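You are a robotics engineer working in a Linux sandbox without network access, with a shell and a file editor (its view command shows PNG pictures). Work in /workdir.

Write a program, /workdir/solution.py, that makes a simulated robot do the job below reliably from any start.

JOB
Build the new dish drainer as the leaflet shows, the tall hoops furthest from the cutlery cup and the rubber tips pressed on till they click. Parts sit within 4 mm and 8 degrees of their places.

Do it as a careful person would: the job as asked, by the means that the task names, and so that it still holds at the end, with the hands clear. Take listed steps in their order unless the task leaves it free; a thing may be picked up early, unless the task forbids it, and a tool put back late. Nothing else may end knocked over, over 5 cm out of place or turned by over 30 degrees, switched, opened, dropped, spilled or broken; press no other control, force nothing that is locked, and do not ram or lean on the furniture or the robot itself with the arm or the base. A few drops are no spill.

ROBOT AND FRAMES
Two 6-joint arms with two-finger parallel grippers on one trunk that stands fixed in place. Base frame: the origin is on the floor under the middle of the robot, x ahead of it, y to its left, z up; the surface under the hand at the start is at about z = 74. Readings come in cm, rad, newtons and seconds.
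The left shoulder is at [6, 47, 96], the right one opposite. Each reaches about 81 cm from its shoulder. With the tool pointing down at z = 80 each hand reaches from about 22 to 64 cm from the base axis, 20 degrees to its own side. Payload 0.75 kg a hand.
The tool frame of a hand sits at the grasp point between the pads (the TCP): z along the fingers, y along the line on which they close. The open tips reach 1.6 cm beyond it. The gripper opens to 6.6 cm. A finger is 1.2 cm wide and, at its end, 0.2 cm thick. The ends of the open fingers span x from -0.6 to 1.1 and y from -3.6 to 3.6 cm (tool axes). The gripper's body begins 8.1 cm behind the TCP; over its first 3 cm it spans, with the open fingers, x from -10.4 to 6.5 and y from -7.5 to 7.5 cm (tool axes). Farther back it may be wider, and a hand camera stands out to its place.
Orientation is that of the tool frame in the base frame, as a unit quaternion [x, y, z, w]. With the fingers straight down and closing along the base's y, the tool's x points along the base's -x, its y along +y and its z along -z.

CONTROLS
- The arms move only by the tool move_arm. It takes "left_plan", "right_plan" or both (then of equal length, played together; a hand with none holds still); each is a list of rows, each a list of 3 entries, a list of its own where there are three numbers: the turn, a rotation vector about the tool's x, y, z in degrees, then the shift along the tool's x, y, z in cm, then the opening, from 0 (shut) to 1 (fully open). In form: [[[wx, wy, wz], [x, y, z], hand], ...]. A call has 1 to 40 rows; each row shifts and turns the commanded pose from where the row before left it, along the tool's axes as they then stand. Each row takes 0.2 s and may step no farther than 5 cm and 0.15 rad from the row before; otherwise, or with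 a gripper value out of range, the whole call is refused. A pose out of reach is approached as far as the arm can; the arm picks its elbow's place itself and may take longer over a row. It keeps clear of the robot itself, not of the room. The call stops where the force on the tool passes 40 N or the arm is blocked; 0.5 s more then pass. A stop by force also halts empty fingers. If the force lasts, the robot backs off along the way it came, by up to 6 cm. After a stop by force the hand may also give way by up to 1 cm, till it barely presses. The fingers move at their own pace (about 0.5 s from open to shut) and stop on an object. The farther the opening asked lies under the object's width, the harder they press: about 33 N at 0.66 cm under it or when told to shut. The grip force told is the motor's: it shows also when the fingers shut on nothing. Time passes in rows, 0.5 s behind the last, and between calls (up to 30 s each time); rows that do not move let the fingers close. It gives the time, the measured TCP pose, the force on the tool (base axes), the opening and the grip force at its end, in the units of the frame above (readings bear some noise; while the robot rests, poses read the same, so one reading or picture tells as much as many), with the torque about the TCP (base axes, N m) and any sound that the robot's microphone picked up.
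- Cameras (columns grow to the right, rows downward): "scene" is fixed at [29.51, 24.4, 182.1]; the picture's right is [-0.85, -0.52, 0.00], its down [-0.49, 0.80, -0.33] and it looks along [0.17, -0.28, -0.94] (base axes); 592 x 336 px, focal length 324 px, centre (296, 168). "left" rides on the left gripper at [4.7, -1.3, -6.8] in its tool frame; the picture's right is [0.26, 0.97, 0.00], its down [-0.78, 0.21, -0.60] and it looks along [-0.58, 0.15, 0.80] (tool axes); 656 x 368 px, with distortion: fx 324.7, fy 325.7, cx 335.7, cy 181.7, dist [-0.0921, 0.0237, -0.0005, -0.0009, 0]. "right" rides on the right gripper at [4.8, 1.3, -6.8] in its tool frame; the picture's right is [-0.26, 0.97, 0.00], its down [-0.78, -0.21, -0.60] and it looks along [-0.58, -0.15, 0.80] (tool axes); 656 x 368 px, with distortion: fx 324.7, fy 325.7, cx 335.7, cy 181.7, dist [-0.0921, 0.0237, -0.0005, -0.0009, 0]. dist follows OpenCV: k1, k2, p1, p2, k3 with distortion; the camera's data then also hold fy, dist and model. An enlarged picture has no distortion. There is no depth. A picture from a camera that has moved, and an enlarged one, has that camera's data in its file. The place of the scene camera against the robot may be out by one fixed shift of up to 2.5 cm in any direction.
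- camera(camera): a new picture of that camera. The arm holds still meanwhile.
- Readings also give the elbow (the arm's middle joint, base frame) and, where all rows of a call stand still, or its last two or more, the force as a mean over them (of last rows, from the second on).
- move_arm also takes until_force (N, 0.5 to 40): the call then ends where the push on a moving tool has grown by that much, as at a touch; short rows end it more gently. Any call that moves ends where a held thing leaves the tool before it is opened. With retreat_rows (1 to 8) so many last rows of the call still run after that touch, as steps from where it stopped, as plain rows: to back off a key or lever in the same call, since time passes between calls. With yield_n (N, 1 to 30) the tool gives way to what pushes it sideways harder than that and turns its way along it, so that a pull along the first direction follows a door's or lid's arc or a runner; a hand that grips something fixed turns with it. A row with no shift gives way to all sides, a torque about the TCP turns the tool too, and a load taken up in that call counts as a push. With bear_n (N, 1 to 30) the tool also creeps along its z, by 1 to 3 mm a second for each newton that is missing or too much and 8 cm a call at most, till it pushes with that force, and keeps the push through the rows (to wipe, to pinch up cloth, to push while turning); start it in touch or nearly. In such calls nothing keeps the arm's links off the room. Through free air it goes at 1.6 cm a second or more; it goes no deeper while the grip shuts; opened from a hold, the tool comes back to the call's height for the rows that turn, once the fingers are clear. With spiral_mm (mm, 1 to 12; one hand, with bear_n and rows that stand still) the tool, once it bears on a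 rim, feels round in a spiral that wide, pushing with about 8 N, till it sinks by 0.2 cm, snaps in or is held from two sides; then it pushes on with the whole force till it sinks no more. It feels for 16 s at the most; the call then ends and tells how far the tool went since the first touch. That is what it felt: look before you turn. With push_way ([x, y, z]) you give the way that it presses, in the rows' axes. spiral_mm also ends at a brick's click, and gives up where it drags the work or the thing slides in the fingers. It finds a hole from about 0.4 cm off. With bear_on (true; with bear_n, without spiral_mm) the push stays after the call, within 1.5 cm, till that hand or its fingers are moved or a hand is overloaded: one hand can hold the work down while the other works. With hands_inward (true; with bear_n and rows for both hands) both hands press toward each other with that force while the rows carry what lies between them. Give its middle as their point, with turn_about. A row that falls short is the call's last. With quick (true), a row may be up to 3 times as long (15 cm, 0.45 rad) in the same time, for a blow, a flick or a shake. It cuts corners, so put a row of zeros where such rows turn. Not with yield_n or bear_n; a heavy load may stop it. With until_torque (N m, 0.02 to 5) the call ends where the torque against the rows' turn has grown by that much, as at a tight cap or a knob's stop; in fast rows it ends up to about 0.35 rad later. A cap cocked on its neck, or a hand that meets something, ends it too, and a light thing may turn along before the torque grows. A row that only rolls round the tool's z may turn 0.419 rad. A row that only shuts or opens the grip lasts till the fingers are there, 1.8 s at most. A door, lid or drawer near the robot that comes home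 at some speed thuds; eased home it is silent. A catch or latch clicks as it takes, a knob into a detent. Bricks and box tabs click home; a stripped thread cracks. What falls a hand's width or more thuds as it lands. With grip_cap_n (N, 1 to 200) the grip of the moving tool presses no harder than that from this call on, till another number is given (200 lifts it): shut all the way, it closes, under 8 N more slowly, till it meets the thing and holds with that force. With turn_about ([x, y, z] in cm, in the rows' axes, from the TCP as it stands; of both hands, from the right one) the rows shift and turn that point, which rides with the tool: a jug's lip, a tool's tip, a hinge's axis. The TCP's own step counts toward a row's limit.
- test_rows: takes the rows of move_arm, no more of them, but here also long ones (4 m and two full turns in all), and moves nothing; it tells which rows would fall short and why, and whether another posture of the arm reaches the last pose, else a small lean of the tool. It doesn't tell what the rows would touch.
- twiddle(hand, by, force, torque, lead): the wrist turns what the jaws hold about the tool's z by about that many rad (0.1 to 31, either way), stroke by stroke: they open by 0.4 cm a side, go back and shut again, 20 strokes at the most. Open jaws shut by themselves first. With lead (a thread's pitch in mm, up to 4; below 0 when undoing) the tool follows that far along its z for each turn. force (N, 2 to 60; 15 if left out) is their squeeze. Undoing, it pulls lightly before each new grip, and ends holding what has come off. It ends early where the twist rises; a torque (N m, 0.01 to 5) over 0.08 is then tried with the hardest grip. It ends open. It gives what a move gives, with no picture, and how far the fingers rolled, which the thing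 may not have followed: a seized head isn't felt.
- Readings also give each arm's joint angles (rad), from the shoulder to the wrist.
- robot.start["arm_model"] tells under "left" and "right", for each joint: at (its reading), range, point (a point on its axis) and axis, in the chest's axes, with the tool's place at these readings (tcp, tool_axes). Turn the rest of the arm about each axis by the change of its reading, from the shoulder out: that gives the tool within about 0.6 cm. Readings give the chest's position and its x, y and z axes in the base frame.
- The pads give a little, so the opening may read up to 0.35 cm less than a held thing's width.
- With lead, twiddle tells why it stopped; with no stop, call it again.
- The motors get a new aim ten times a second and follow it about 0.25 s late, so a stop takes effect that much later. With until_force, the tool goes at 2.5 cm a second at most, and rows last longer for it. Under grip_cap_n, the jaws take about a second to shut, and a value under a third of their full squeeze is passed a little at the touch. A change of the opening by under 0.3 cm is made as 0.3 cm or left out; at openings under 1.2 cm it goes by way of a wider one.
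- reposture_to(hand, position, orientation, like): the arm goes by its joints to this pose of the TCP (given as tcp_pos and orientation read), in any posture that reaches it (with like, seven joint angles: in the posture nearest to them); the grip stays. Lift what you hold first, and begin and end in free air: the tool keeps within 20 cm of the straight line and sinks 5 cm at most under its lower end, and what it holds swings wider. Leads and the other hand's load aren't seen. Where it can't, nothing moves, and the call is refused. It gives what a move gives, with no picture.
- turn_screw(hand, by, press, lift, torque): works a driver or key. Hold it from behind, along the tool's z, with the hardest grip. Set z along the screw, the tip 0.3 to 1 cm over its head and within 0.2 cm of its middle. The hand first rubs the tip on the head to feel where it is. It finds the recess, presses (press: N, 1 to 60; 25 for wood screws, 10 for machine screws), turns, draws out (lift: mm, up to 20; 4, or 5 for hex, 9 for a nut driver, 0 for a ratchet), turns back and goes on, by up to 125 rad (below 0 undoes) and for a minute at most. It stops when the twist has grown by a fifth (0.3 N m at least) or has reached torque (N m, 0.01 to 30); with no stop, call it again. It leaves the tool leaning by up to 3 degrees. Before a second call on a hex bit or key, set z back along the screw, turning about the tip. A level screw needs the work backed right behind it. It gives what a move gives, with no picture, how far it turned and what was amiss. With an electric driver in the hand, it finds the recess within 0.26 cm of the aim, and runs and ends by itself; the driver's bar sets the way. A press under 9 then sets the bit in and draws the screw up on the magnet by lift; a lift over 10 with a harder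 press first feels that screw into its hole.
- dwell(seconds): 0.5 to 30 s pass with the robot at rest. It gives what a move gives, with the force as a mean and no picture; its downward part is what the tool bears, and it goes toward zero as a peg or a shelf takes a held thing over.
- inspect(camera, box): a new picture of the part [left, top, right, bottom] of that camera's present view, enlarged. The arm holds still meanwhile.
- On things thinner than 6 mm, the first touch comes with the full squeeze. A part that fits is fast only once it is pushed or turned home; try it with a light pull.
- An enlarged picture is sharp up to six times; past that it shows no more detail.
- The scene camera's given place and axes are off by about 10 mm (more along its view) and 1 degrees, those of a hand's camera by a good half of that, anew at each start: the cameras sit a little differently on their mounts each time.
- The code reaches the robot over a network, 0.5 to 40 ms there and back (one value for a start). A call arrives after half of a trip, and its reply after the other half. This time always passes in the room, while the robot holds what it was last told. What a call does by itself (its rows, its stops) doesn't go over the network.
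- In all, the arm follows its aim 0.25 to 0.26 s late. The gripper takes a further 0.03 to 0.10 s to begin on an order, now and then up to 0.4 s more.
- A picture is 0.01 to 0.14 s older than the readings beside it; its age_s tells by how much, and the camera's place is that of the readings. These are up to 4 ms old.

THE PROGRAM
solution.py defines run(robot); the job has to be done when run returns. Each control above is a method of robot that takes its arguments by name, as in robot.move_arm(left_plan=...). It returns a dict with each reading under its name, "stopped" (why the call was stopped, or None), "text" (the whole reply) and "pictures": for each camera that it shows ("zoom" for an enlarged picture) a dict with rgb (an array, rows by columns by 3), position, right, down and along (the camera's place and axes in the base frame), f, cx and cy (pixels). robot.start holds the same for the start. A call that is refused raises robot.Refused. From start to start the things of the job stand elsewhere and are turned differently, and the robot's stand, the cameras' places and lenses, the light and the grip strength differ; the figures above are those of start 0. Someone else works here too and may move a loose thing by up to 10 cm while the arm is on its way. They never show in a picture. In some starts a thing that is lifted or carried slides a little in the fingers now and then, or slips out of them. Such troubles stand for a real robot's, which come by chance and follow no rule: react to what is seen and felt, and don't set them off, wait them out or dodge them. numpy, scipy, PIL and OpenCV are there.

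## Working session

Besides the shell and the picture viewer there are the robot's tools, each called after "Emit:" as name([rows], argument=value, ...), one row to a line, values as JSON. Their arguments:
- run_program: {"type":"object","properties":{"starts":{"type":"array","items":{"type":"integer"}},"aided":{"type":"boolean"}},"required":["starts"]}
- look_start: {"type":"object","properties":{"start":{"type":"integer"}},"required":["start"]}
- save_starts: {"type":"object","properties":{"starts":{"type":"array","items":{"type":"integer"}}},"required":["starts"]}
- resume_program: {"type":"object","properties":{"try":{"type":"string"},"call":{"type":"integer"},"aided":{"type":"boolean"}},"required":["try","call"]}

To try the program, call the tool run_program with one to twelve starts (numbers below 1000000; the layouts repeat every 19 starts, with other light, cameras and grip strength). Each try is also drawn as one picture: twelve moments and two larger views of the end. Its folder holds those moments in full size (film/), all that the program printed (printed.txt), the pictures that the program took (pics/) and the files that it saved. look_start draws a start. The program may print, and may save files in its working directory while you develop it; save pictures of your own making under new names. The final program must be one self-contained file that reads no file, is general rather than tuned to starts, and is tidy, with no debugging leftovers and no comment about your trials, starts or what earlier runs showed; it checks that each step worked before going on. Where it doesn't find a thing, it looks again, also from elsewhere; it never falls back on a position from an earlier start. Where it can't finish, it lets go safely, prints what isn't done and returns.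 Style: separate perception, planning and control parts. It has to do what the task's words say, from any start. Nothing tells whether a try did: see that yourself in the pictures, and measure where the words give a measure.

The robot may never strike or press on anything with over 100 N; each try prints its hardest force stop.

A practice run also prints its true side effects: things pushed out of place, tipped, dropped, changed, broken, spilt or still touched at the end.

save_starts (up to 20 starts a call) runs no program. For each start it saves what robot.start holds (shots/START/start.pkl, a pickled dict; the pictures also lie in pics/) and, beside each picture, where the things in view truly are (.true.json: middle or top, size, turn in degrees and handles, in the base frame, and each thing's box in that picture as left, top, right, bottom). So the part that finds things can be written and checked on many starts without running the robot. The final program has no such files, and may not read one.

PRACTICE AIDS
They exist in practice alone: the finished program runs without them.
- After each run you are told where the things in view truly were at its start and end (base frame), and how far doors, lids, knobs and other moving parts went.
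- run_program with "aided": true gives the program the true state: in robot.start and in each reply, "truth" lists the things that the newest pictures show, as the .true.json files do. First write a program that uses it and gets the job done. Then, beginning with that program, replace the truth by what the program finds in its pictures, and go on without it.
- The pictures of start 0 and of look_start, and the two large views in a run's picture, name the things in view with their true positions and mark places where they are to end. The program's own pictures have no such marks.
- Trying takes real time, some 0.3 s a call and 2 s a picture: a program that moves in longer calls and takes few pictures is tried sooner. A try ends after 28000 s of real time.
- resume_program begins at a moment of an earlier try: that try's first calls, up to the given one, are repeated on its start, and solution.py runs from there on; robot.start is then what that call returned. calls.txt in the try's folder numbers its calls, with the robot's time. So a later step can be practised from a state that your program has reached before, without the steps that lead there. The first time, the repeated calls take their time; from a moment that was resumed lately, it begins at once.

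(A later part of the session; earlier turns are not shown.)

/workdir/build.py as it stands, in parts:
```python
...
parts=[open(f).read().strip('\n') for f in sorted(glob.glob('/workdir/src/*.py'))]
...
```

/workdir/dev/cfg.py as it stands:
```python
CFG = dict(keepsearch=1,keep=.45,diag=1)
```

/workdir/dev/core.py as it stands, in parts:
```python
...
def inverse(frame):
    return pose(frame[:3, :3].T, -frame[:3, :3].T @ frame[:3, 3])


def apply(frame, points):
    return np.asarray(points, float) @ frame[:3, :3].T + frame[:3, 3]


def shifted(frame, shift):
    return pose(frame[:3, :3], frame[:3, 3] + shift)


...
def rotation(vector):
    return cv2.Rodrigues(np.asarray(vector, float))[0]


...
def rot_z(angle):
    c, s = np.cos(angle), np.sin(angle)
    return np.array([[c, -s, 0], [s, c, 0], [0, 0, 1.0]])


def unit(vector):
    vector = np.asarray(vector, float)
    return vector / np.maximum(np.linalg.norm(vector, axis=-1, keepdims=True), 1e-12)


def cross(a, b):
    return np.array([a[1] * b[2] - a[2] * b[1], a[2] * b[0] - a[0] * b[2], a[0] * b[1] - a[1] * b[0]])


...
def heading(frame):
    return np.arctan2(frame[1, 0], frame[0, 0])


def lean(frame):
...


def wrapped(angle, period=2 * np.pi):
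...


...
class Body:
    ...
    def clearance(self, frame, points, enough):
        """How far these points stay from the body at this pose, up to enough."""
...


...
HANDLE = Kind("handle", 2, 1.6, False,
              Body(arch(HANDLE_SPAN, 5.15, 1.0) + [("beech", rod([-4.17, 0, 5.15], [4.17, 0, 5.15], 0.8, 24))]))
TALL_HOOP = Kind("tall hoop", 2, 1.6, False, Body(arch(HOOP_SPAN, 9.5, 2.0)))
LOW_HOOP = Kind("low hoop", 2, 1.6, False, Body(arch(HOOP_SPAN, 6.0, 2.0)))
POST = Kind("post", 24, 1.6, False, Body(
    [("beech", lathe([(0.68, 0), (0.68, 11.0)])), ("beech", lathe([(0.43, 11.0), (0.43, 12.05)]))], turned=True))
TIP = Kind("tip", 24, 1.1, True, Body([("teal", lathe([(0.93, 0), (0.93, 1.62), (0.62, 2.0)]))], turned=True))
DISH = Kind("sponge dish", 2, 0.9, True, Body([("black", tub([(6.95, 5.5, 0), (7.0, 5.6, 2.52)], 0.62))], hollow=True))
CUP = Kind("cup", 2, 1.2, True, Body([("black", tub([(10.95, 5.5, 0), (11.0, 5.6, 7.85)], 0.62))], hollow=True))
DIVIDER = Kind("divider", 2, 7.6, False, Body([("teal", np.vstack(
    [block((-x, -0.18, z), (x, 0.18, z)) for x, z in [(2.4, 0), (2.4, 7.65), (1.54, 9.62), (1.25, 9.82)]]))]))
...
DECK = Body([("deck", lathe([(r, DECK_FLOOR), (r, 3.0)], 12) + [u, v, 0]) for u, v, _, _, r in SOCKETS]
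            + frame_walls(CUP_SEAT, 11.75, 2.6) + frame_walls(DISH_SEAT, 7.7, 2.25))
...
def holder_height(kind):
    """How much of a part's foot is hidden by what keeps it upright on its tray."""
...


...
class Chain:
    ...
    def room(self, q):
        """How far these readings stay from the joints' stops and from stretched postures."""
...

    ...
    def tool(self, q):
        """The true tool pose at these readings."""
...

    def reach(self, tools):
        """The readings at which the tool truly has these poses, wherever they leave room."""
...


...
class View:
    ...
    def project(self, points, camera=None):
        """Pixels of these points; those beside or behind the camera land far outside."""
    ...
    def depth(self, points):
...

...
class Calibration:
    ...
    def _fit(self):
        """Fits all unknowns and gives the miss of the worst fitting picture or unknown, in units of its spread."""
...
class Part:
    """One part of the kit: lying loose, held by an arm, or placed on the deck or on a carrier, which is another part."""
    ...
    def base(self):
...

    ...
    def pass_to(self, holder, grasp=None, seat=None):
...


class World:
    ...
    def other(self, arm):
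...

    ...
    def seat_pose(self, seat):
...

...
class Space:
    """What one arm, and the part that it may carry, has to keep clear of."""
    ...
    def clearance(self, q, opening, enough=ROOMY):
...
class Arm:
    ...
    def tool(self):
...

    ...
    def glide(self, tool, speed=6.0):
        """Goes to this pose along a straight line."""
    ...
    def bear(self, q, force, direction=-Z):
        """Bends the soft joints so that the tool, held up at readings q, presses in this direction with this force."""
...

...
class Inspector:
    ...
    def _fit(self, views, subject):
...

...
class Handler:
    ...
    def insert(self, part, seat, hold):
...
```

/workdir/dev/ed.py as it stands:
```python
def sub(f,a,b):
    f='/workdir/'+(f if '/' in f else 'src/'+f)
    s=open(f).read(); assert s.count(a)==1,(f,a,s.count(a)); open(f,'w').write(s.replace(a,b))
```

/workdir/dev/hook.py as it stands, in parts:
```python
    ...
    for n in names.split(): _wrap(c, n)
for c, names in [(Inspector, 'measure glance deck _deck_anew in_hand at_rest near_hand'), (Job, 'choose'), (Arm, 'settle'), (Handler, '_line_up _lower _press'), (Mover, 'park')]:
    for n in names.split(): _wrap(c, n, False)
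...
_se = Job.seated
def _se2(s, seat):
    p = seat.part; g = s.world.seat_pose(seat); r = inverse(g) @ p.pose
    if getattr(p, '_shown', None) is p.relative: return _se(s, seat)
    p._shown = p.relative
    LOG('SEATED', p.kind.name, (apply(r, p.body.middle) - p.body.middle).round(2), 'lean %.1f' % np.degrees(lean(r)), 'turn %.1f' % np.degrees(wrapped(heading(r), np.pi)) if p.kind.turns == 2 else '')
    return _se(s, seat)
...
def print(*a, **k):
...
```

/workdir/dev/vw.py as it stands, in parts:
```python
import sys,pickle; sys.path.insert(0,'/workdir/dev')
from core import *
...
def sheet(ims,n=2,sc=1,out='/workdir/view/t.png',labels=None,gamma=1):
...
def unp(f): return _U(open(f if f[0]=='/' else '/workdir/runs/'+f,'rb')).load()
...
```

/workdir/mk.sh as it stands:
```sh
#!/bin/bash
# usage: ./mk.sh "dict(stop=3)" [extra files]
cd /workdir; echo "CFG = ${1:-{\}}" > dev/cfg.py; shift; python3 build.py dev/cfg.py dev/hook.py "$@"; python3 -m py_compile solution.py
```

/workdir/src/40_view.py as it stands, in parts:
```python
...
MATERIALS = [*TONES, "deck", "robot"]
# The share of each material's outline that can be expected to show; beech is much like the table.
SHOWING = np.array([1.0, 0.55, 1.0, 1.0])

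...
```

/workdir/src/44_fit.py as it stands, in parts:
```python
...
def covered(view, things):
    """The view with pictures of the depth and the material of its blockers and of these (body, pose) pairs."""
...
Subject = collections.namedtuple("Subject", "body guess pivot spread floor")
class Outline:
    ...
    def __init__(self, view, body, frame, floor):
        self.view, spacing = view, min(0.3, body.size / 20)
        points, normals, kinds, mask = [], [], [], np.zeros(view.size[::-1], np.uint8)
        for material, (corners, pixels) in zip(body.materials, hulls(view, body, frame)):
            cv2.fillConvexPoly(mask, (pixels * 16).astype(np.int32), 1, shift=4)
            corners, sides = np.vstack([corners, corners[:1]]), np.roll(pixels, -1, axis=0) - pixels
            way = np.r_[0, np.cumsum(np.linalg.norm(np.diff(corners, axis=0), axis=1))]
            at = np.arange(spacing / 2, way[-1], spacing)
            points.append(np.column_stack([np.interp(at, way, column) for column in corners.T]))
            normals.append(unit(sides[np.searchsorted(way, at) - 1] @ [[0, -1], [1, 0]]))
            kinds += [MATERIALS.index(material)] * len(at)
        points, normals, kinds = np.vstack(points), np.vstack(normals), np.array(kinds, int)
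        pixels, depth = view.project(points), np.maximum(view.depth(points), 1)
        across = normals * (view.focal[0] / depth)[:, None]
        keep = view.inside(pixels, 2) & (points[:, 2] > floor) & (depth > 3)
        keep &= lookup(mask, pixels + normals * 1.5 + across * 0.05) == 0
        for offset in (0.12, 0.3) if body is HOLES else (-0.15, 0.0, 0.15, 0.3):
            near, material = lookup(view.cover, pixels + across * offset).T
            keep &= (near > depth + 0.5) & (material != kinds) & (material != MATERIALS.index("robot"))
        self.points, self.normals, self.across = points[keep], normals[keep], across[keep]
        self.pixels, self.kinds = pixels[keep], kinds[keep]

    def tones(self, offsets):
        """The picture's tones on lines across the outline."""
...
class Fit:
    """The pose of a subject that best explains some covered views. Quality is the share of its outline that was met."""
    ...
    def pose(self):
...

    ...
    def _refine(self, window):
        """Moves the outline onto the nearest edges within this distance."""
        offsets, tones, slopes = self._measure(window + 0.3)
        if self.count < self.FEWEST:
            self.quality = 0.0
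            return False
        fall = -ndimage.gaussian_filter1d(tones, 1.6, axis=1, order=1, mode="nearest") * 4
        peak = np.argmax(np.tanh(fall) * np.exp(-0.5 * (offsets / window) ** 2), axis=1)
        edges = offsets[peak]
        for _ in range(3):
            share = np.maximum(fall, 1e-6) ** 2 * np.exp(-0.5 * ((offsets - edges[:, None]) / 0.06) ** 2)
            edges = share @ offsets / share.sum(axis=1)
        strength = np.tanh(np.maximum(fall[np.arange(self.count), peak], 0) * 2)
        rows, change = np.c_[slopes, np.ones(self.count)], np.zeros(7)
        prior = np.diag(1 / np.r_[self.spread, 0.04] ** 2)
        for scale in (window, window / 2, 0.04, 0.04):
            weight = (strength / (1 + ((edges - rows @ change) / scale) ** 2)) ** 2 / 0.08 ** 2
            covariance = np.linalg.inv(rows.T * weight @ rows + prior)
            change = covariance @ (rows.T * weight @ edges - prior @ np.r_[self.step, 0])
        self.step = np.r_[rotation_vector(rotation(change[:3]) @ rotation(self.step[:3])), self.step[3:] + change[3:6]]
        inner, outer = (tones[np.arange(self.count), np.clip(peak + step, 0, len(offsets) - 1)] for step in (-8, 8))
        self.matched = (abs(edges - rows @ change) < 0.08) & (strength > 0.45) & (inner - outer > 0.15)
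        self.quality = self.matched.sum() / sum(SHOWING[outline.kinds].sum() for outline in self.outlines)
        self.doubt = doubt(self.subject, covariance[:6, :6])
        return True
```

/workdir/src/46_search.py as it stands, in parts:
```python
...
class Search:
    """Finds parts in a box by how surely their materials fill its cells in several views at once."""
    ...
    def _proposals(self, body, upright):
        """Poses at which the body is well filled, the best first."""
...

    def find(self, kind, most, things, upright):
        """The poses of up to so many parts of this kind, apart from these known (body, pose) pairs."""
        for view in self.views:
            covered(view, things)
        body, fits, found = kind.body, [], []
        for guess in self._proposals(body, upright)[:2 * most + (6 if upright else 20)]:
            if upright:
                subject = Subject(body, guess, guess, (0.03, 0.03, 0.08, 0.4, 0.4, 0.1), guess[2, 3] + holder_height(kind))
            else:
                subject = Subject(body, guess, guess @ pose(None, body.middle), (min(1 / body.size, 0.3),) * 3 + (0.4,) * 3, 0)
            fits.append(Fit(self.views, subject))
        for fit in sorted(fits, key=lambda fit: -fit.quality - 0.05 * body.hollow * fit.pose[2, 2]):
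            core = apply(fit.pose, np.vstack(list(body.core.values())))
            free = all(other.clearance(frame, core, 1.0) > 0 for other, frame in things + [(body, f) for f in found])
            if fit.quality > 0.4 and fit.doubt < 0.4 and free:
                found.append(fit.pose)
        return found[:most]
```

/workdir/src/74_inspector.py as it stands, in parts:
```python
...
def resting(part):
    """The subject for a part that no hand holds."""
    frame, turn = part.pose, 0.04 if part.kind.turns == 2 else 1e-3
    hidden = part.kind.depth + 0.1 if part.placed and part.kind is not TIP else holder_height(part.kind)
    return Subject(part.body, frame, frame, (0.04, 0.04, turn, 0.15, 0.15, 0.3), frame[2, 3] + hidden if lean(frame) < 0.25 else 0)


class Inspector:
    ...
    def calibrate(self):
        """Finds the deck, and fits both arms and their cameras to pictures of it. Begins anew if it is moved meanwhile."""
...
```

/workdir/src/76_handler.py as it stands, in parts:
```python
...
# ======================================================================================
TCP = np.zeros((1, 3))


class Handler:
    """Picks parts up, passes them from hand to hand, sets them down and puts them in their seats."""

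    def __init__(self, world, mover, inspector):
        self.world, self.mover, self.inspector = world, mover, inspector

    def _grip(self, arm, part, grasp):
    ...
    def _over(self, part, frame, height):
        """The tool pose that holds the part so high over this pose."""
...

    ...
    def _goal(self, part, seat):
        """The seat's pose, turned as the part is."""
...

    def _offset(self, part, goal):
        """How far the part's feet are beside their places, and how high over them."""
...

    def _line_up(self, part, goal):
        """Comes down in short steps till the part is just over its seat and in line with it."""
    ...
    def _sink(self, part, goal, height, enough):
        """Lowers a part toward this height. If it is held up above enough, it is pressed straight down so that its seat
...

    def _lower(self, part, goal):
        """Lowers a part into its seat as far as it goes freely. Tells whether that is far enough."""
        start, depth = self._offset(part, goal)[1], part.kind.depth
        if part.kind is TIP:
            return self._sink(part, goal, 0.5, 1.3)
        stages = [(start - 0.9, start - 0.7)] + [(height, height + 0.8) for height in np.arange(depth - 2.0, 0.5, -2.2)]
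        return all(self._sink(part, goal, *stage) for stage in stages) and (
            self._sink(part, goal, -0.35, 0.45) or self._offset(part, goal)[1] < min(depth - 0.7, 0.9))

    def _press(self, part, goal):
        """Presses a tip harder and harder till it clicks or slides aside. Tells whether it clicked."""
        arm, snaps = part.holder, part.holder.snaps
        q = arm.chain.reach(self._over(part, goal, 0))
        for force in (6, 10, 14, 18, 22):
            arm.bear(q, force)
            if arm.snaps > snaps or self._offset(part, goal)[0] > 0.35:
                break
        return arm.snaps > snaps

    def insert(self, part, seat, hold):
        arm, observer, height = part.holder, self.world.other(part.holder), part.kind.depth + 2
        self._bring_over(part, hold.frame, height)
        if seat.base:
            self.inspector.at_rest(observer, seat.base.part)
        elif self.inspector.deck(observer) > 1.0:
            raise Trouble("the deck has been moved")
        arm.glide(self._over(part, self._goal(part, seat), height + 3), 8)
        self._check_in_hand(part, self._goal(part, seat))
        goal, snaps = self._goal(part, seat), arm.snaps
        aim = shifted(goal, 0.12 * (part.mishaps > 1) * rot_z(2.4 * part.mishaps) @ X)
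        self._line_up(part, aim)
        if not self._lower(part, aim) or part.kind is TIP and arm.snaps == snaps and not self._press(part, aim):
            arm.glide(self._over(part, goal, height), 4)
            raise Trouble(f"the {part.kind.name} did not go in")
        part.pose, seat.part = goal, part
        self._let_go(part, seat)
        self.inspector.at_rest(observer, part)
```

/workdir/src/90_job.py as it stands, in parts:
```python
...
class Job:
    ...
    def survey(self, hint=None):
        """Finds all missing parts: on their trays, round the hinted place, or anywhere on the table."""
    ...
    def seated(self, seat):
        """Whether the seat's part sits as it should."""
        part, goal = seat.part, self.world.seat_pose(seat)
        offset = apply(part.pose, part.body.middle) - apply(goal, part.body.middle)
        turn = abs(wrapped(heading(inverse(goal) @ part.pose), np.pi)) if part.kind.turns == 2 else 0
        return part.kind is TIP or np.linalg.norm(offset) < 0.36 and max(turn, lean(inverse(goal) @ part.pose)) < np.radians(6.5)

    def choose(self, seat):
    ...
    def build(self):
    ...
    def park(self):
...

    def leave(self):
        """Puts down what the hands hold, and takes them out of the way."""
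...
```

```bash
cd /workdir; cat > /tmp/e3.py <<'EOF'
import sys; sys.path.insert(0,'/workdir/dev')
from ed import sub
sub('44_fit.py','''        self.pixels, self.kinds = pixels[keep], kinds[keep]
''','''        self.pixels, self.kinds = pixels[keep], kinds[keep]
        self.coarseness = np.maximum(depth[keep] / view.focal[0] / 0.07, 1)
''')
sub('44_fit.py','''        strength = np.tanh(np.maximum(fall[np.arange(self.count), peak], 0) * 2)
''','''        coarseness = np.concatenate([outline.coarseness for outline in self.outlines])
        strength = np.tanh(np.maximum(fall[np.arange(self.count), peak], 0) * 2 * coarseness)
''')
sub('44_fit.py','''            weight = (strength / (1 + ((edges - rows @ change) / scale) ** 2)) ** 2 / 0.08 ** 2
''','''            weight = (strength / (1 + ((edges - rows @ change) / scale / coarseness) ** 2) / 0.08 / coarseness) ** 2
''')
sub('44_fit.py','(abs(edges - rows @ change) < 0.08) &','(abs(edges - rows @ change) < 0.08 * coarseness) &')
sub('46_search.py','''    def find(self, kind, most, things, upright):''','''    def _fit(self, kind, guess, upright):
        """The fit of a part near this guess. One that is partly right is taken as the next guess."""
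        body, best = kind.body, None
        for _ in range(4):
            if upright:
                subject = Subject(body, guess, guess, (0.03, 0.03, 0.1, 0.4, 0.4, 0.1), guess[2, 3] + holder_height(kind))
            else:
                subject = Subject(body, guess, guess @ pose(None, body.middle), (min(1 / body.size, 0.3),) * 3 + (0.4,) * 3, 0)
            fit = Fit(self.views, subject)
            if best and fit.quality < best.quality + 0.02:
                break
            best, guess = fit, fit.pose
            if not 0.2 < fit.quality < 0.8:
                break
        return best

    def find(self, kind, most, things, upright):''')
sub('46_search.py','''        body, fits, found = kind.body, [], []
        for guess in self._proposals(body, upright)[:2 * most + (6 if upright else 20)]:
            if upright:
                subject = Subject(body, guess, guess, (0.03, 0.03, 0.08, 0.4, 0.4, 0.1), guess[2, 3] + holder_height(kind))
            else:
                subject = Subject(body, guess, guess @ pose(None, body.middle), (min(1 / body.size, 0.3),) * 3 + (0.4,) * 3, 0)
            fits.append(Fit(self.views, subject))
''','''        body, found = kind.body, []
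        fits = [self._fit(kind, guess, upright) for guess in self._proposals(body, upright)[:2 * most + (6 if upright else 20)]]
''')
EOF
python3 /tmp/e3.py; ./mk.sh "dict()"; cd dev; cat > se.py <<'EOF'
from vw import *
import glob,time
K={k.name:k for k in (CUP,DISH,DIVIDER,POST,TIP,HANDLE,TALL_HOOP,LOW_HOOP)}
for f in sys.argv[1:]:
    views,low,name,things=unp(f); print(f)
    s=Search(views,low,low+[42,36,14],low[2]); things=[t for t in things if t[0] is DECK]
    for name in K:
      for up in (True,False):
        kind=K[name]; t=time.time()
        for v in views: covered(v,things)
        n={'post':3,'tip':3}.get(name,1)
        F=sorted([s._fit(kind,g,up) for g in s._proposals(kind.body,up)[:2*n+(6 if up else 20)]],key=lambda f:-f.quality); out=[]
        for fit in F:
            m=apply(fit.pose,kind.body.middle)
            if all(np.linalg.norm(m-o[0])>2 for o in out): out.append((m,fit))
        print('  ' if up else '',name[:7].ljust(7) if up else '|',*['%.2f'%o[1].quality for o in out[:n+2]],'t%.0f'%(time.time()-t),end='' if up else '\n')
EOF
python3 se.py 031_start19/search_001.pkl 031_start25/search_001.pkl 031_start22/search_001.pkl 031_start27/search_001.pkl
```

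```text
031_start19/search_001.pkl
   cup     0.96 0.25 t1 | 0.72 0.22 t2
   sponge  0.99 0.18 0.18 t1 | 0.50 0.49 0.36 t2
   divider 0.72 0.18 t0 | 0.56 0.36 0.34 t2
   post    1.26 1.25 1.18 0.30 0.25 t1 | 1.15 0.92 0.89 0.89 0.88 t2
   tip     1.00 1.00 0.98 0.21 0.17 t0 | 0.90 0.86 0.83 t2
   handle  0.25 0.21 0.20 t1 | 0.41 0.35 0.33 t2
   tall ho 0.22 0.19 0.19 t1 | 0.33 0.27 0.26 t2
   low hoo 0.26 0.25 0.23 t1 | 0.42 0.42 0.40 t3
031_start25/search_001.pkl
   cup     0.95 0.28 0.27 t1 | 0.84 0.22 t2
   sponge  0.98 0.36 0.25 t1 | 0.60 0.58 0.55 t2
   divider 0.79 0.18 0.13 t1 | 0.58 0.21 0.18 t1
   post    1.47 1.35 1.33 0.43 0.36 t1 | 1.35 1.28 1.20 0.84 0.81 t2
   tip     1.00 1.00 1.00 0.12 t0 | 1.00 1.00 0.96 t2
   handle  0.23 0.18 0.15 t1 | 0.41 0.40 0.38 t3
   tall ho 0.28 0.27 0.26 t1 | 0.35 0.34 0.25 t2
   low hoo 0.25 0.23 0.22 t1 | 0.40 0.38 0.34 t3
031_start22/search_001.pkl
   cup     0.92 0.15 0.10 t1 | 0.85 0.27 t2
   sponge  0.93 0.37 0.24 t1 | 0.54 0.45 0.41 t2
   divider 0.86 0.26 0.17 t1 | 0.63 0.38 0.34 t2
   post    1.52 1.37 1.29 0.42 0.41 t1 | 1.23 0.93 0.92 0.89 0.86 t2
   tip     1.00 0.99 0.97 0.27 0.26 t0 | 1.00 0.98 0.97 t2
   handle  0.28 0.25 0.24 t1 | 0.49 0.45 0.40 t3
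   tall ho 0.26 0.26 0.25 t1 | 0.36 0.33 0.33 t2
   low hoo 0.24 0.23 0.21 t1 | 0.42 0.42 0.36 t3
031_start27/search_001.pkl
   cup     0.93 0.36 0.20 t1 | 0.85 0.29 0.12 t2
   sponge  0.99 0.29 0.27 t1 | 0.46 0.43 0.42 t2
   divider 0.82 0.28 0.16 t1 | 0.57 0.36 0.34 t2
   post    1.41 1.29 1.29 0.28 0.24 t1 | 1.25 0.86 0.82 0.80 0.76 t2
   tip     1.00 1.00 0.99 0.19 0.16 t0 | 1.00 0.98 0.98 0.41 t2
   handle  0.21 0.18 0.11 t1 | 0.39 0.38 0.38 t2
   tall ho 0.20 0.20 0.19 t1 | 0.35 0.33 0.31 t2
   low hoo 0.25 0.18 0.16 t1 | 0.48 0.44 0.36 t2
```

```bash
cd /workdir; cat > /tmp/e4.py <<'EOF'
import sys; sys.path.insert(0,'/workdir/dev')
from ed import sub
sub('46_search.py','''        fits = [self._fit(kind, guess, upright) for guess in self._proposals(body, upright)[:2 * most + (6 if upright else 20)]]
''','''        guesses = self._proposals(body, True)[:2 * most + 6] + ([] if upright else self._proposals(body, False)[:2 * most + 20])
        fits = [self._fit(kind, guess, upright) for guess in guesses]
''')
sub('46_search.py','if fit.quality > 0.4 and fit.doubt < 0.4 and free:','if fit.quality > 0.53 and fit.doubt < 0.4 and free:')
sub('76_handler.py','''    def _lower(self, part, goal):
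        """Lowers a part into its seat as far as it goes freely. Tells whether that is far enough."""
        start, depth = self._offset(part, goal)[1], part.kind.depth
        if part.kind is TIP:
            return self._sink(part, goal, 0.5, 1.3)
        stages = [(start - 0.9, start - 0.7)] + [(height, height + 0.8) for height in np.arange(depth - 2.0, 0.5, -2.2)]
        return all(self._sink(part, goal, *stage) for stage in stages) and (
            self._sink(part, goal, -0.35, 0.45) or self._offset(part, goal)[1] < min(depth - 0.7, 0.9))
''','''    def _lower(self, part, goal):
        """Lowers a part into its seat as far as it goes freely. Tells whether that is far enough."""
        self._line_up(part, goal)
        start, depth = self._offset(part, goal)[1], part.kind.depth
        stages = [(start - 0.9, start - 0.7)] + [(height, height + 0.8) for height in np.arange(depth - 2.0, 0.5, -2.2)]
        return all(self._sink(part, goal, *stage) for stage in stages) and (
            self._sink(part, goal, -0.35, 0.45) or self._offset(part, goal)[1] < 0.9)

    def _tip_in(self, part, goal):
        """Brings a tub in by one corner, moves that into the corner of the frame, and rights the tub there."""
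        arm, dip, space = part.holder, part.kind.depth - 0.6, Space(self.world, part.holder, others=[], loaded=False)

        def rating(corner):
            q = arm.chain.reach(self._over(part, goal @ cornered(corner, 0.06, 0.1), dip))
            outward = unit(apply(goal, corner) - goal[:3, 3]) @ unit(arm.tool[:3, 3] - arm.chain.shoulder)
            return min(space.clearance(q, arm.opening), 10 * arm.chain.room(q), 0.6) + 0.2 * outward

        corner = max(part.body.feet, key=rating)
        self._line_up(part, goal @ cornered(corner, 0.06, -0.3))
        for tilt, aside, height in [(0.06, -0.3, dip), (0.06, 0.4, dip), (0, 0.35, dip - 0.1)]:
            arm.glide(self._over(part, goal @ cornered(corner, tilt, aside), height), 2)
        return self._sink(part, goal @ cornered(corner, 0, 0.1), -0.35, 0.45)
''')
sub('76_handler.py','''        arm, snaps = part.holder, part.holder.snaps
        q = arm.chain.reach(self._over(part, goal, 0))
        for force in (6, 10, 14, 18, 22):
            arm.bear(q, force)
            if arm.snaps > snaps or self._offset(part, goal)[0] > 0.35:
                break
        return arm.snaps > snaps
''','''        arm, snaps = part.holder, part.holder.snaps
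        self._line_up(part, goal)
        arm.glide(self._over(part, goal, 0.5), 3)
        q = arm.chain.reach(self._over(part, goal, 0))
        for force in (6, 10, 14, 18, 22) if self._offset(part, goal)[1] < 1.3 else ():
            if arm.snaps == snaps and self._offset(part, goal)[0] < 0.35:
                arm.bear(q, force)
        return arm.snaps > snaps
''')
sub('76_handler.py','''        goal, snaps = self._goal(part, seat), arm.snaps
        aim = shifted(goal, 0.12 * (part.mishaps > 1) * rot_z(2.4 * part.mishaps) @ X)
        self._line_up(part, aim)
        if not self._lower(part, aim) or part.kind is TIP and arm.snaps == snaps and not self._press(part, aim):
''','''        goal = self._goal(part, seat)
        put_in = self._press if part.kind is TIP else self._tip_in if part.body.hollow else self._lower
        if not put_in(part, shifted(goal, 0.12 * (part.mishaps > 1) * rot_z(2.4 * part.mishaps) @ X)):
''')
sub('76_handler.py','''TCP = np.zeros((1, 3))

''','''TCP = np.zeros((1, 3))


def cornered(corner, tilt, aside):
    """Tilts a box down toward this corner of its bottom and shifts it that way, by so much along both of its sides."""
    way = np.sign(corner) * (1, 1, 0)
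    return pose(rotation(tilt * cross(Z, way)), corner + aside * way) @ pose(None, -corner)

''')
sub('90_job.py','''        part, goal = seat.part, self.world.seat_pose(seat)
        offset = apply(part.pose, part.body.middle) - apply(goal, part.body.middle)
        turn = abs(wrapped(heading(inverse(goal) @ part.pose), np.pi)) if part.kind.turns == 2 else 0
        return part.kind is TIP or np.linalg.norm(offset) < 0.36 and max(turn, lean(inverse(goal) @ part.pose)) < np.radians(6.5)
''','''        part = seat.part
        if part.kind is TIP or seat.base and not seat.base.part:
            return True
        error = inverse(self.world.seat_pose(seat)) @ part.pose
        offset = np.linalg.norm(apply(error, part.body.middle) - part.body.middle)
        turn = abs(wrapped(heading(error), np.pi)) if part.kind.turns == 2 else 0
        return offset < 0.36 and max(turn, lean(error)) < np.radians(3.5 if part.body.hollow else 6.5)
''')
sub('74_inspector.py','''    return Subject(part.body, frame, frame, (0.04, 0.04, turn, 0.15, 0.15, 0.3), frame[2, 3] + hidden if lean(frame) < 0.25 else 0)
''','''    capped = part.kind is POST and any(other.carrier is part for other in part.world.parts)
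    return Subject(part.body, frame, frame, (0.04, 0.04, turn, 0.15, 0.15, 1e-3 if capped else 0.3),
                   frame[2, 3] + hidden if lean(frame) < 0.25 else 0)
''')
sub('dev/hook.py',"'_line_up _lower _press'","'_line_up _lower _press _tip_in'")
sub('dev/hook.py',"    p = seat.part; g =","    if seat.base and not seat.base.part: return _se(s, seat)\n    p = seat.part; g =")
EOF
python3 /tmp/e4.py; cat > dev/s_tub.py <<'EOF'
def _script(job):
    w=job.world; job.park(); job.inspector.calibrate(); job.survey()
    for seat in job.seats[:16]:
        p=Part(w,seat.kind,w.seat_pose(seat)); w.parts.append(p); p.pass_to(None,seat=seat); seat.part=p
    for rep in range(5):
        job.build.__func__
        try:
            for seat in job.seats[16:18]:
                if seat.part: seat.part.pass_to(None); seat.part.mishaps=0; seat.part=None
                later=job.seats; job.seats=job.seats[:job.seats.index(seat)+1]
                try: job.build()
                finally: job.seats=later
        except Trouble as e: print('gave up',e); break
    job.leave()
CFG['script']=_script
EOF
./mk.sh "dict(keepsearch=1,keep=.45,diag=1)" dev/s_tub.py; cd dev; sed -i 's/for g in s._proposals(kind.body,up)\[:2\*n+(6 if up else 20)\]/for g in s._proposals(kind.body,True)[:2*n+6]+([] if up else s._proposals(kind.body,up)[:2*n+20])/' se.py;  python3 se.py 031_start19/search_001.pkl 031_start27/search_001.pkl | grep -v "hand\|hoo\|tall"; grep -h -A12 "> insert tip" ../runs/031_start27/log.txt | grep -B1 -A3 "bear 4" | cut -c1-140
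```

```text
031_start19/search_001.pkl
   cup     0.96 0.25 t1 | 0.73 0.23 0.17 t3
   sponge  0.99 0.17 0.14 t0 | 0.88 0.49 0.48 t2
   divider 0.65 0.20 t0 | 0.56 0.34 0.34 t2
   post    1.26 1.25 1.19 0.31 0.27 t1 | 1.15 1.12 1.12 0.92 0.90 t2
   tip     1.00 1.00 0.97 0.22 0.17 t0 | 0.96 0.94 0.89 0.27 0.24 t2
031_start27/search_001.pkl
   cup     0.93 0.36 0.20 t1 | 0.87 0.21 0.18 t2
   sponge  0.98 0.28 0.24 t1 | 0.86 0.47 0.38 t2
   divider 0.84 0.26 0.16 t1 | 0.58 0.36 0.33 t2
   post    1.42 1.28 1.27 0.28 0.24 t1 | 1.29 1.25 1.18 0.84 0.83 t2
   tip     1.00 1.00 0.99 0.21 0.16 t0 | 1.00 0.93 0.92 0.43 0.20 t2
 749 1451   = _line_up tip[57.04 7.62 87.96 h-136 l0.4] -> 0.04 
 751 1453    bear 4 off [ 0.07  0.08 -0.03] F [-10.6, -11.7, 7.0] turn 0.4
 752 1454    bear 7 off [0.01 0.11 0.01] F [0.1, -0.9, 10.7] turn 0.4
 752 1454   = _lower tip[57.09 7.74 87.95 h-136 l0.4] -> False 
 763 1483   = measure left ->  fit q0.75 n109 v5 d0.067 step [-0.1  0.1  0. ] [-0.03 -0.06  0.61] 064_measure
```

```bash
cd /workdir/dev; cat > dv.py <<'EOF'
from vw import *
views,low,name,things=unp('031_start27/search_001.pkl')
s=Search(views,low,low+[42,36,14],low[2]); things=[t for t in things if t[0] is DECK]
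for v in views: covered(v,things)
f=s._fit(DIVIDER,s._proposals(DIVIDER.body,True)[0],True); print(f.quality); ims=[];k=0
for o in f.outlines:
    c=o.view.project(apply(f.pose,DIVIDER.body.middle)); x,y=(c-45).astype(int)
    M=np.float32([[4,0,-4*x+1.5],[0,4,-4*y+1.5]]); im=cv2.warpAffine(o.view.rgb,M,(360,360),flags=cv2.INTER_CUBIC)
    for p in o.pixels: cv2.circle(im,tuple((M@[*p,1]).round().astype(int).tolist()),1,(0,255,0) if f.matched[k] else (255,0,0),-1); k+=1
    ims.append(im)
sheet(ims,3,gamma=.7)
EOF
python3 dv.py
```

```text
0.8093994778067886
```

View /workdir/view/t.png

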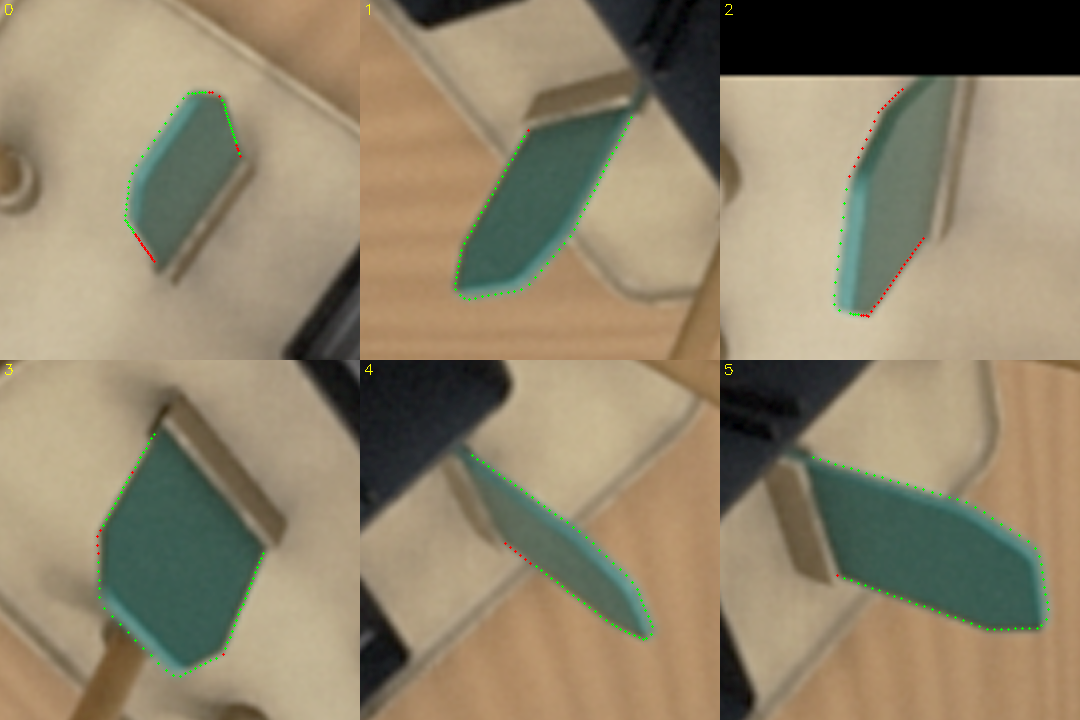

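```bash
cd /workdir; python3 - <<'EOF'
import sys; sys.path.insert(0,'/workdir/dev')
from ed import sub
sub('40_view.py','''# The share of each material's outline that can be expected to show; beech is much like the table.
SHOWING = np.array([1.0, 0.55, 1.0, 1.0])''','''# The share of each material's outline that can be expected to show: beech is much like the table, and teal mirrors it.
SHOWING = np.array([1.0, 0.55, 0.88, 1.0])''')
EOF
./mk.sh "dict(keepsearch=1,keep=.45,diag=1)" dev/s_tub.py
```

```text
(no output)
```

Emit:
run_program(starts=[29,30,31,32,34,45])

```text
start 29: the program ran to its end; ended at 1407 s after 784 calls; force stops 0; side effects: none; picture: runs/032_start29/film.png
truly, at the start (base frame, cm): drainer deck middle [41.9, -4.9, 75.5], turned -92.0 degrees; tall plate hoop middle [49.8, 39.1, 79.3], turned -93.0 degrees; tall plate hoop middle [34.1, 31.2, 79.3], turned -93.0 degrees; tall plate hoop middle [49.5, 30.5, 79.3], turned -93.0 degrees; tall plate hoop middle [34.5, 39.8, 79.3], turned -93.0 degrees; low saucer hoop middle [49.7, 34.8, 77.6], turned -93.0 degrees; low saucer hoop middle [33.9, 26.9, 77.6], turned -93.0 degrees; low saucer hoop middle [49.3, 26.2, 77.6], turned -93.0 degrees; low saucer hoop middle [34.3, 35.5, 77.6], turned -93.0 degrees; beech drainer handle middle [49.1, 21.9, 77.4], turned -93.0 degrees; beech drainer handle middle [33.7, 22.6, 77.4], turned -93.0 degrees; beech glass post middle [52.1, -28.8, 80.4], turned -90.0 degrees; beech glass post middle [52.1, -34.3, 80.4], turned -90.0 degrees; beech glass post middle [52.1, -39.8, 80.4], turned -90.0 degrees; black cutlery cup middle [39.8, -30.8, 78.4], turned -90.0 degrees; teal cutlery divider middle [45.3, -42.8, 79.3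], turned -90.0 degrees
truly, at the end (base frame, cm): drainer deck middle [42.7, -4.4, 75.5], turned -91.0 degrees; tall plate hoop middle [49.8, 39.1, 79.3], turned -93.0 degrees; tall plate hoop middle [34.1, 31.2, 79.3], turned -93.0 degrees; tall plate hoop middle [49.5, 30.5, 79.3], turned -93.0 degrees; tall plate hoop middle [34.5, 39.8, 79.3], turned -93.0 degrees; low saucer hoop middle [49.7, 34.8, 77.6], turned -93.0 degrees; low saucer hoop middle [33.9, 26.9, 77.6], turned -93.0 degrees; low saucer hoop middle [49.3, 26.2, 77.6], turned -93.0 degrees; low saucer hoop middle [34.3, 35.5, 77.6], turned -93.0 degrees; beech drainer handle middle [49.1, 21.9, 77.4], turned -93.0 degrees; beech drainer handle middle [33.7, 22.6, 77.4], turned -93.0 degrees; beech glass post middle [52.1, -28.8, 80.4], turned -90.0 degrees; beech glass post middle [52.1, -34.3, 80.4], turned -90.0 degrees; beech glass post middle [52.1, -39.8, 80.4], turned -90.0 degrees; black cutlery cup middle [38.1, -15.3, 79.4], turned -91.0 degrees; teal cutlery divider middle [45.3, -42.8, 79.3], turned -90.0 degrees

start 30: the program ran to its end; ended at 1068 s after 559 calls; force stops 0; side effects: none; picture: runs/032_start30/film.png
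truly, at the start (base frame, cm): drainer deck middle [52.3, 0.6, 75.5], turned -87.0 degrees; tall plate hoop middle [55.4, 41.3, 79.3], turned -89.0 degrees; tall plate hoop middle [40.1, 32.5, 79.3], turned -89.0 degrees; tall plate hoop middle [55.5, 32.7, 79.3], turned -89.0 degrees; tall plate hoop middle [40.0, 41.1, 79.3], turned -89.0 degrees; low saucer hoop middle [55.5, 37.0, 77.6], turned -89.0 degrees; low saucer hoop middle [40.2, 28.2, 77.6], turned -89.0 degrees; low saucer hoop middle [55.6, 28.4, 77.6], turned -89.0 degrees; low saucer hoop middle [40.1, 36.8, 77.6], turned -89.0 degrees; beech drainer handle middle [55.6, 24.1, 77.4], turned -89.0 degrees; beech drainer handle middle [40.2, 23.9, 77.4], turned -89.0 degrees; beech glass post middle [60.7, -23.5, 80.4], turned -90.0 degrees; beech glass post middle [60.7, -29.0, 80.4], turned -90.0 degrees; beech glass post middle [60.7, -34.5, 80.4], turned -90.0 degrees; black cutlery cup middle [48.4, -25.5, 78.4], turned -90.0 degrees; teal cutlery divider middle [53.9, -37.5, 79.3], turned -90.0 degrees
truly, at the end (base frame, cm): drainer deck middle [51.2, 0.4, 75.5], turned -87.0 degrees; tall plate hoop middle [55.4, 41.3, 79.3], turned -89.0 degrees; tall plate hoop middle [40.1, 32.5, 79.3], turned -89.0 degrees; tall plate hoop middle [55.5, 32.7, 79.3], turned -89.0 degrees; tall plate hoop middle [40.0, 41.1, 79.3], turned -89.0 degrees; low saucer hoop middle [55.5, 37.0, 77.6], turned -89.0 degrees; low saucer hoop middle [40.2, 28.2, 77.6], turned -89.0 degrees; low saucer hoop middle [55.6, 28.4, 77.6], turned -89.0 degrees; low saucer hoop middle [40.1, 36.8, 77.6], turned -89.0 degrees; beech drainer handle middle [55.6, 24.1, 77.4], turned -89.0 degrees; beech drainer handle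 middle [40.2, 23.9, 77.4], turned -89.0 degrees; beech glass post middle [60.7, -23.5, 80.4], turned -90.0 degrees; beech glass post middle [60.7, -29.0, 80.4], turned -90.0 degrees; beech glass post middle [60.7, -34.5, 80.4], turned -90.0 degrees; black cutlery cup middle [47.2, -10.8, 79.4], turned 92.0 degrees; teal cutlery divider middle [53.9, -37.5, 79.3], turned -90.0 degrees

start 31: the program ran to its end; ended at 1368 s after 765 calls; force stops 0; side effects: none; picture: runs/032_start31/film.png
truly, at the start (base frame, cm): drainer deck middle [47.0, -4.0, 75.5], turned -91.0 degrees; tall plate hoop middle [52.1, 39.4, 79.3], turned -95.0 degrees; tall plate hoop middle [36.0, 32.2, 79.3], turned -95.0 degrees; tall plate hoop middle [51.3, 30.8, 79.3], turned -95.0 degrees; tall plate hoop middle [36.8, 40.8, 79.3], turned -95.0 degrees; low saucer hoop middle [51.7, 35.1, 77.6], turned -95.0 degrees; low saucer hoop middle [35.6, 28.0, 77.6], turned -95.0 degrees; low saucer hoop middle [50.9, 26.6, 77.6], turned -95.0 degrees; low saucer hoop middle [36.4, 36.5, 77.6], turned -95.0 degrees; beech drainer handle middle [50.5, 22.3, 77.4], turned -95.0 degrees; beech drainer handle middle [35.2, 23.7, 77.4], turned -95.0 degrees; beech glass post middle [59.1, -29.7, 80.4], turned -95.0 degrees; beech glass post middle [58.7, -35.2, 80.4], turned -95.0 degrees; beech glass post middle [58.2, -40.6, 80.4], turned -95.0 degrees; black cutlery cup middle [46.7, -30.7, 78.4], turned -95.0 degrees; teal cutlery divider middle [51.2, -43.1, 79.3], turned -95.0 degrees
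truly, at the end (base frame, cm): drainer deck middle [47.9, -3.3, 75.5], turned -90.0 degrees; tall plate hoop middle [52.1, 39.4, 79.3], turned -95.0 degrees; tall plate hoop middle [36.0, 32.2, 79.3], turned -95.0 degrees; tall plate hoop middle [51.3, 30.8, 79.3], turned -95.0 degrees; tall plate hoop middle [36.8, 40.8, 79.3], turned -95.0 degrees; low saucer hoop middle [51.7, 35.1, 77.6], turned -95.0 degrees; low saucer hoop middle [35.6, 28.0, 77.6], turned -95.0 degrees; low saucer hoop middle [50.9, 26.6, 77.6], turned -95.0 degrees; low saucer hoop middle [36.4, 36.5, 77.6], turned -95.0 degrees; beech drainer handle middle [50.5, 22.3, 77.4], turned -95.0 degrees; beech drainer handle middle [35.2, 23.7, 77.4], turned -95.0 degrees; beech glass post middle [59.1, -29.7, 80.4], turned -95.0 degrees; beech glass post middle [58.7, -35.2, 80.4], turned -95.0 degrees; beech glass post middle [58.2, -40.6, 80.4], turned -95.0 degrees; black cutlery cup middle [43.3, -14.3, 79.4], turned 89.0 degrees; teal cutlery divider middle [51.2, -43.1, 79.3], turned -95.0 degrees

start 32: the program ran to its end; ended at 869 s after 464 calls; force stops 0; side effects: none; picture: runs/032_start32/film.png
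truly, at the start (base frame, cm): drainer deck middle [48.4, 1.8, 75.5], turned -89.0 degrees; tall plate hoop middle [52.3, 44.5, 79.3], turned -89.0 degrees; tall plate hoop middle [37.1, 35.6, 79.3], turned -89.0 degrees; tall plate hoop middle [52.5, 35.9, 79.3], turned -89.0 degrees; tall plate hoop middle [37.0, 44.2, 79.3], turned -89.0 degrees; low saucer hoop middle [52.4, 40.2, 77.6], turned -89.0 degrees; low saucer hoop middle [37.2, 31.3, 77.6], turned -89.0 degrees; low saucer hoop middle [52.6, 31.6, 77.6], turned -89.0 degrees; low saucer hoop middle [37.0, 39.9, 77.6], turned -89.0 degrees; beech drainer handle middle [52.7, 27.3, 77.4], turned -89.0 degrees; beech drainer handle middle [37.3, 27.0, 77.4], turned -89.0 degrees; beech glass post middle [57.0, -23.8, 80.4], turned -94.0 degrees; beech glass post middle [56.6, -29.3, 80.4], turned -94.0 degrees; beech glass post middle [56.3, -34.8, 80.4], turned -94.0 degrees; black cutlery cup middle [44.6, -25.0, 78.4], turned -94.0 degrees; teal cutlery divider middle [49.3, -37.3, 79.3], turned -94.0 degrees
truly, at the end (base frame, cm): drainer deck middle [48.8, 2.1, 75.5], turned -88.0 degrees; tall plate hoop middle [52.3, 44.5, 79.3], turned -89.0 degrees; tall plate hoop middle [37.1, 35.6, 79.3], turned -89.0 degrees; tall plate hoop middle [52.5, 35.9, 79.3], turned -89.0 degrees; tall plate hoop middle [37.0, 44.2, 79.3], turned -89.0 degrees; low saucer hoop middle [52.4, 40.2, 77.6], turned -89.0 degrees; low saucer hoop middle [37.2, 31.3, 77.6], turned -89.0 degrees; low saucer hoop middle [52.6, 31.6, 77.6], turned -89.0 degrees; low saucer hoop middle [37.0, 39.9, 77.6], turned -89.0 degrees; beech drainer handle middle [52.7, 27.3, 77.4], turned -89.0 degrees; beech drainer handle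 middle [37.3, 27.0, 77.4], turned -89.0 degrees; beech glass post middle [57.0, -23.8, 80.4], turned -94.0 degrees; beech glass post middle [56.6, -29.3, 80.4], turned -94.0 degrees; beech glass post middle [56.3, -34.8, 80.4], turned -94.0 degrees; black cutlery cup middle [44.6, -9.0, 79.4], turned -88.0 degrees; teal cutlery divider middle [49.3, -37.3, 79.3], turned -94.0 degrees

start 34: the program ran to its end; ended at 736 s after 346 calls; force stops 0; side effects: none; picture: runs/032_start34/film.png
truly, at the start (base frame, cm): drainer deck middle [56.6, 1.2, 75.5], turned -91.0 degrees; tall plate hoop middle [61.2, 42.0, 79.3], turned -88.0 degrees; tall plate hoop middle [46.2, 32.8, 79.3], turned -88.0 degrees; tall plate hoop middle [61.6, 33.4, 79.3], turned -88.0 degrees; tall plate hoop middle [45.8, 41.4, 79.3], turned -88.0 degrees; low saucer hoop middle [61.4, 37.7, 77.6], turned -88.0 degrees; low saucer hoop middle [46.3, 28.5, 77.6], turned -88.0 degrees; low saucer hoop middle [61.7, 29.1, 77.6], turned -88.0 degrees; low saucer hoop middle [46.0, 37.1, 77.6], turned -88.0 degrees; beech drainer handle middle [61.9, 24.8, 77.4], turned -88.0 degrees; beech drainer handle middle [46.5, 24.2, 77.4], turned -88.0 degrees; beech glass post middle [69.0, -25.2, 80.4], turned -96.0 degrees; beech glass post middle [68.5, -30.7, 80.4], turned -96.0 degrees; beech glass post middle [67.9, -36.1, 80.4], turned -96.0 degrees; black cutlery cup middle [56.6, -25.9, 78.4], turned -96.0 degrees; teal cutlery divider middle [60.8, -38.4, 79.3], turned -96.0 degrees
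truly, at the end (base frame, cm): drainer deck middle [54.0, 0.5, 75.5], turned -94.0 degrees; tall plate hoop middle [61.2, 42.0, 79.3], turned -88.0 degrees; tall plate hoop middle [46.2, 32.8, 79.3], turned -88.0 degrees; tall plate hoop middle [61.6, 33.4, 79.3], turned -88.0 degrees; tall plate hoop middle [45.8, 41.4, 79.3], turned -88.0 degrees; low saucer hoop middle [61.4, 37.7, 77.6], turned -88.0 degrees; low saucer hoop middle [46.3, 28.5, 77.6], turned -88.0 degrees; low saucer hoop middle [61.7, 29.1, 77.6], turned -88.0 degrees; low saucer hoop middle [46.0, 37.1, 77.6], turned -88.0 degrees; beech drainer handle middle [61.9, 24.8, 77.4], turned -88.0 degrees; beech drainer handle middle [46.5, 24.2, 77.4], turned -88.0 degrees; beech glass post middle [69.0, -25.2, 80.4], turned -96.0 degrees; beech glass post middle [68.5, -30.7, 80.4], turned -96.0 degrees; beech glass post middle [67.9, -36.1, 80.4], turned -96.0 degrees; black cutlery cup middle [48.7, -10.1, 79.4], turned 86.0 degrees; teal cutlery divider middle [60.8, -38.4, 79.3], turned -96.0 degrees

start 45: the program ran to its end; ended at 742 s after 368 calls; force stops 0; side effects: none; picture: runs/032_start45/film.png
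truly, at the start (base frame, cm): drainer deck middle [52.5, 5.2, 75.5], turned -91.0 degrees; tall plate hoop middle [55.8, 50.2, 79.3], turned -88.0 degrees; tall plate hoop middle [40.8, 41.0, 79.3], turned -88.0 degrees; tall plate hoop middle [56.2, 41.6, 79.3], turned -88.0 degrees; tall plate hoop middle [40.4, 49.6, 79.3], turned -88.0 degrees; low saucer hoop middle [56.0, 45.9, 77.6], turned -88.0 degrees; low saucer hoop middle [40.9, 36.7, 77.6], turned -88.0 degrees; low saucer hoop middle [56.3, 37.4, 77.6], turned -88.0 degrees; low saucer hoop middle [40.6, 45.3, 77.6], turned -88.0 degrees; beech drainer handle middle [56.5, 33.1, 77.4], turned -88.0 degrees; beech drainer handle middle [41.1, 32.4, 77.4], turned -88.0 degrees; beech glass post middle [62.7, -18.9, 80.4], turned -92.0 degrees; beech glass post middle [62.5, -24.4, 80.4], turned -92.0 degrees; beech glass post middle [62.4, -29.9, 80.4], turned -92.0 degrees; black cutlery cup middle [50.3, -20.6, 78.4], turned -92.0 degrees; teal cutlery divider middle [55.5, -32.7, 79.3], turned -92.0 degrees
truly, at the end (base frame, cm): drainer deck middle [50.1, 4.9, 75.5], turned -94.0 degrees; tall plate hoop middle [55.8, 50.2, 79.3], turned -88.0 degrees; tall plate hoop middle [40.8, 41.0, 79.3], turned -88.0 degrees; tall plate hoop middle [56.2, 41.6, 79.3], turned -88.0 degrees; tall plate hoop middle [40.4, 49.6, 79.3], turned -88.0 degrees; low saucer hoop middle [56.0, 45.9, 77.6], turned -88.0 degrees; low saucer hoop middle [40.9, 36.7, 77.6], turned -88.0 degrees; low saucer hoop middle [56.3, 37.4, 77.6], turned -88.0 degrees; low saucer hoop middle [40.6, 45.3, 77.6], turned -88.0 degrees; beech drainer handle middle [56.5, 33.1, 77.4], turned -88.0 degrees; beech drainer handle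 middle [41.1, 32.4, 77.4], turned -88.0 degrees; beech glass post middle [62.7, -18.9, 80.4], turned -92.0 degrees; beech glass post middle [62.5, -24.4, 80.4], turned -92.0 degrees; beech glass post middle [62.4, -29.9, 80.4], turned -92.0 degrees; black cutlery cup middle [44.9, -5.8, 79.4], turned 86.0 degrees; teal cutlery divider middle [55.5, -32.7, 79.3], turned -92.0 degrees
```

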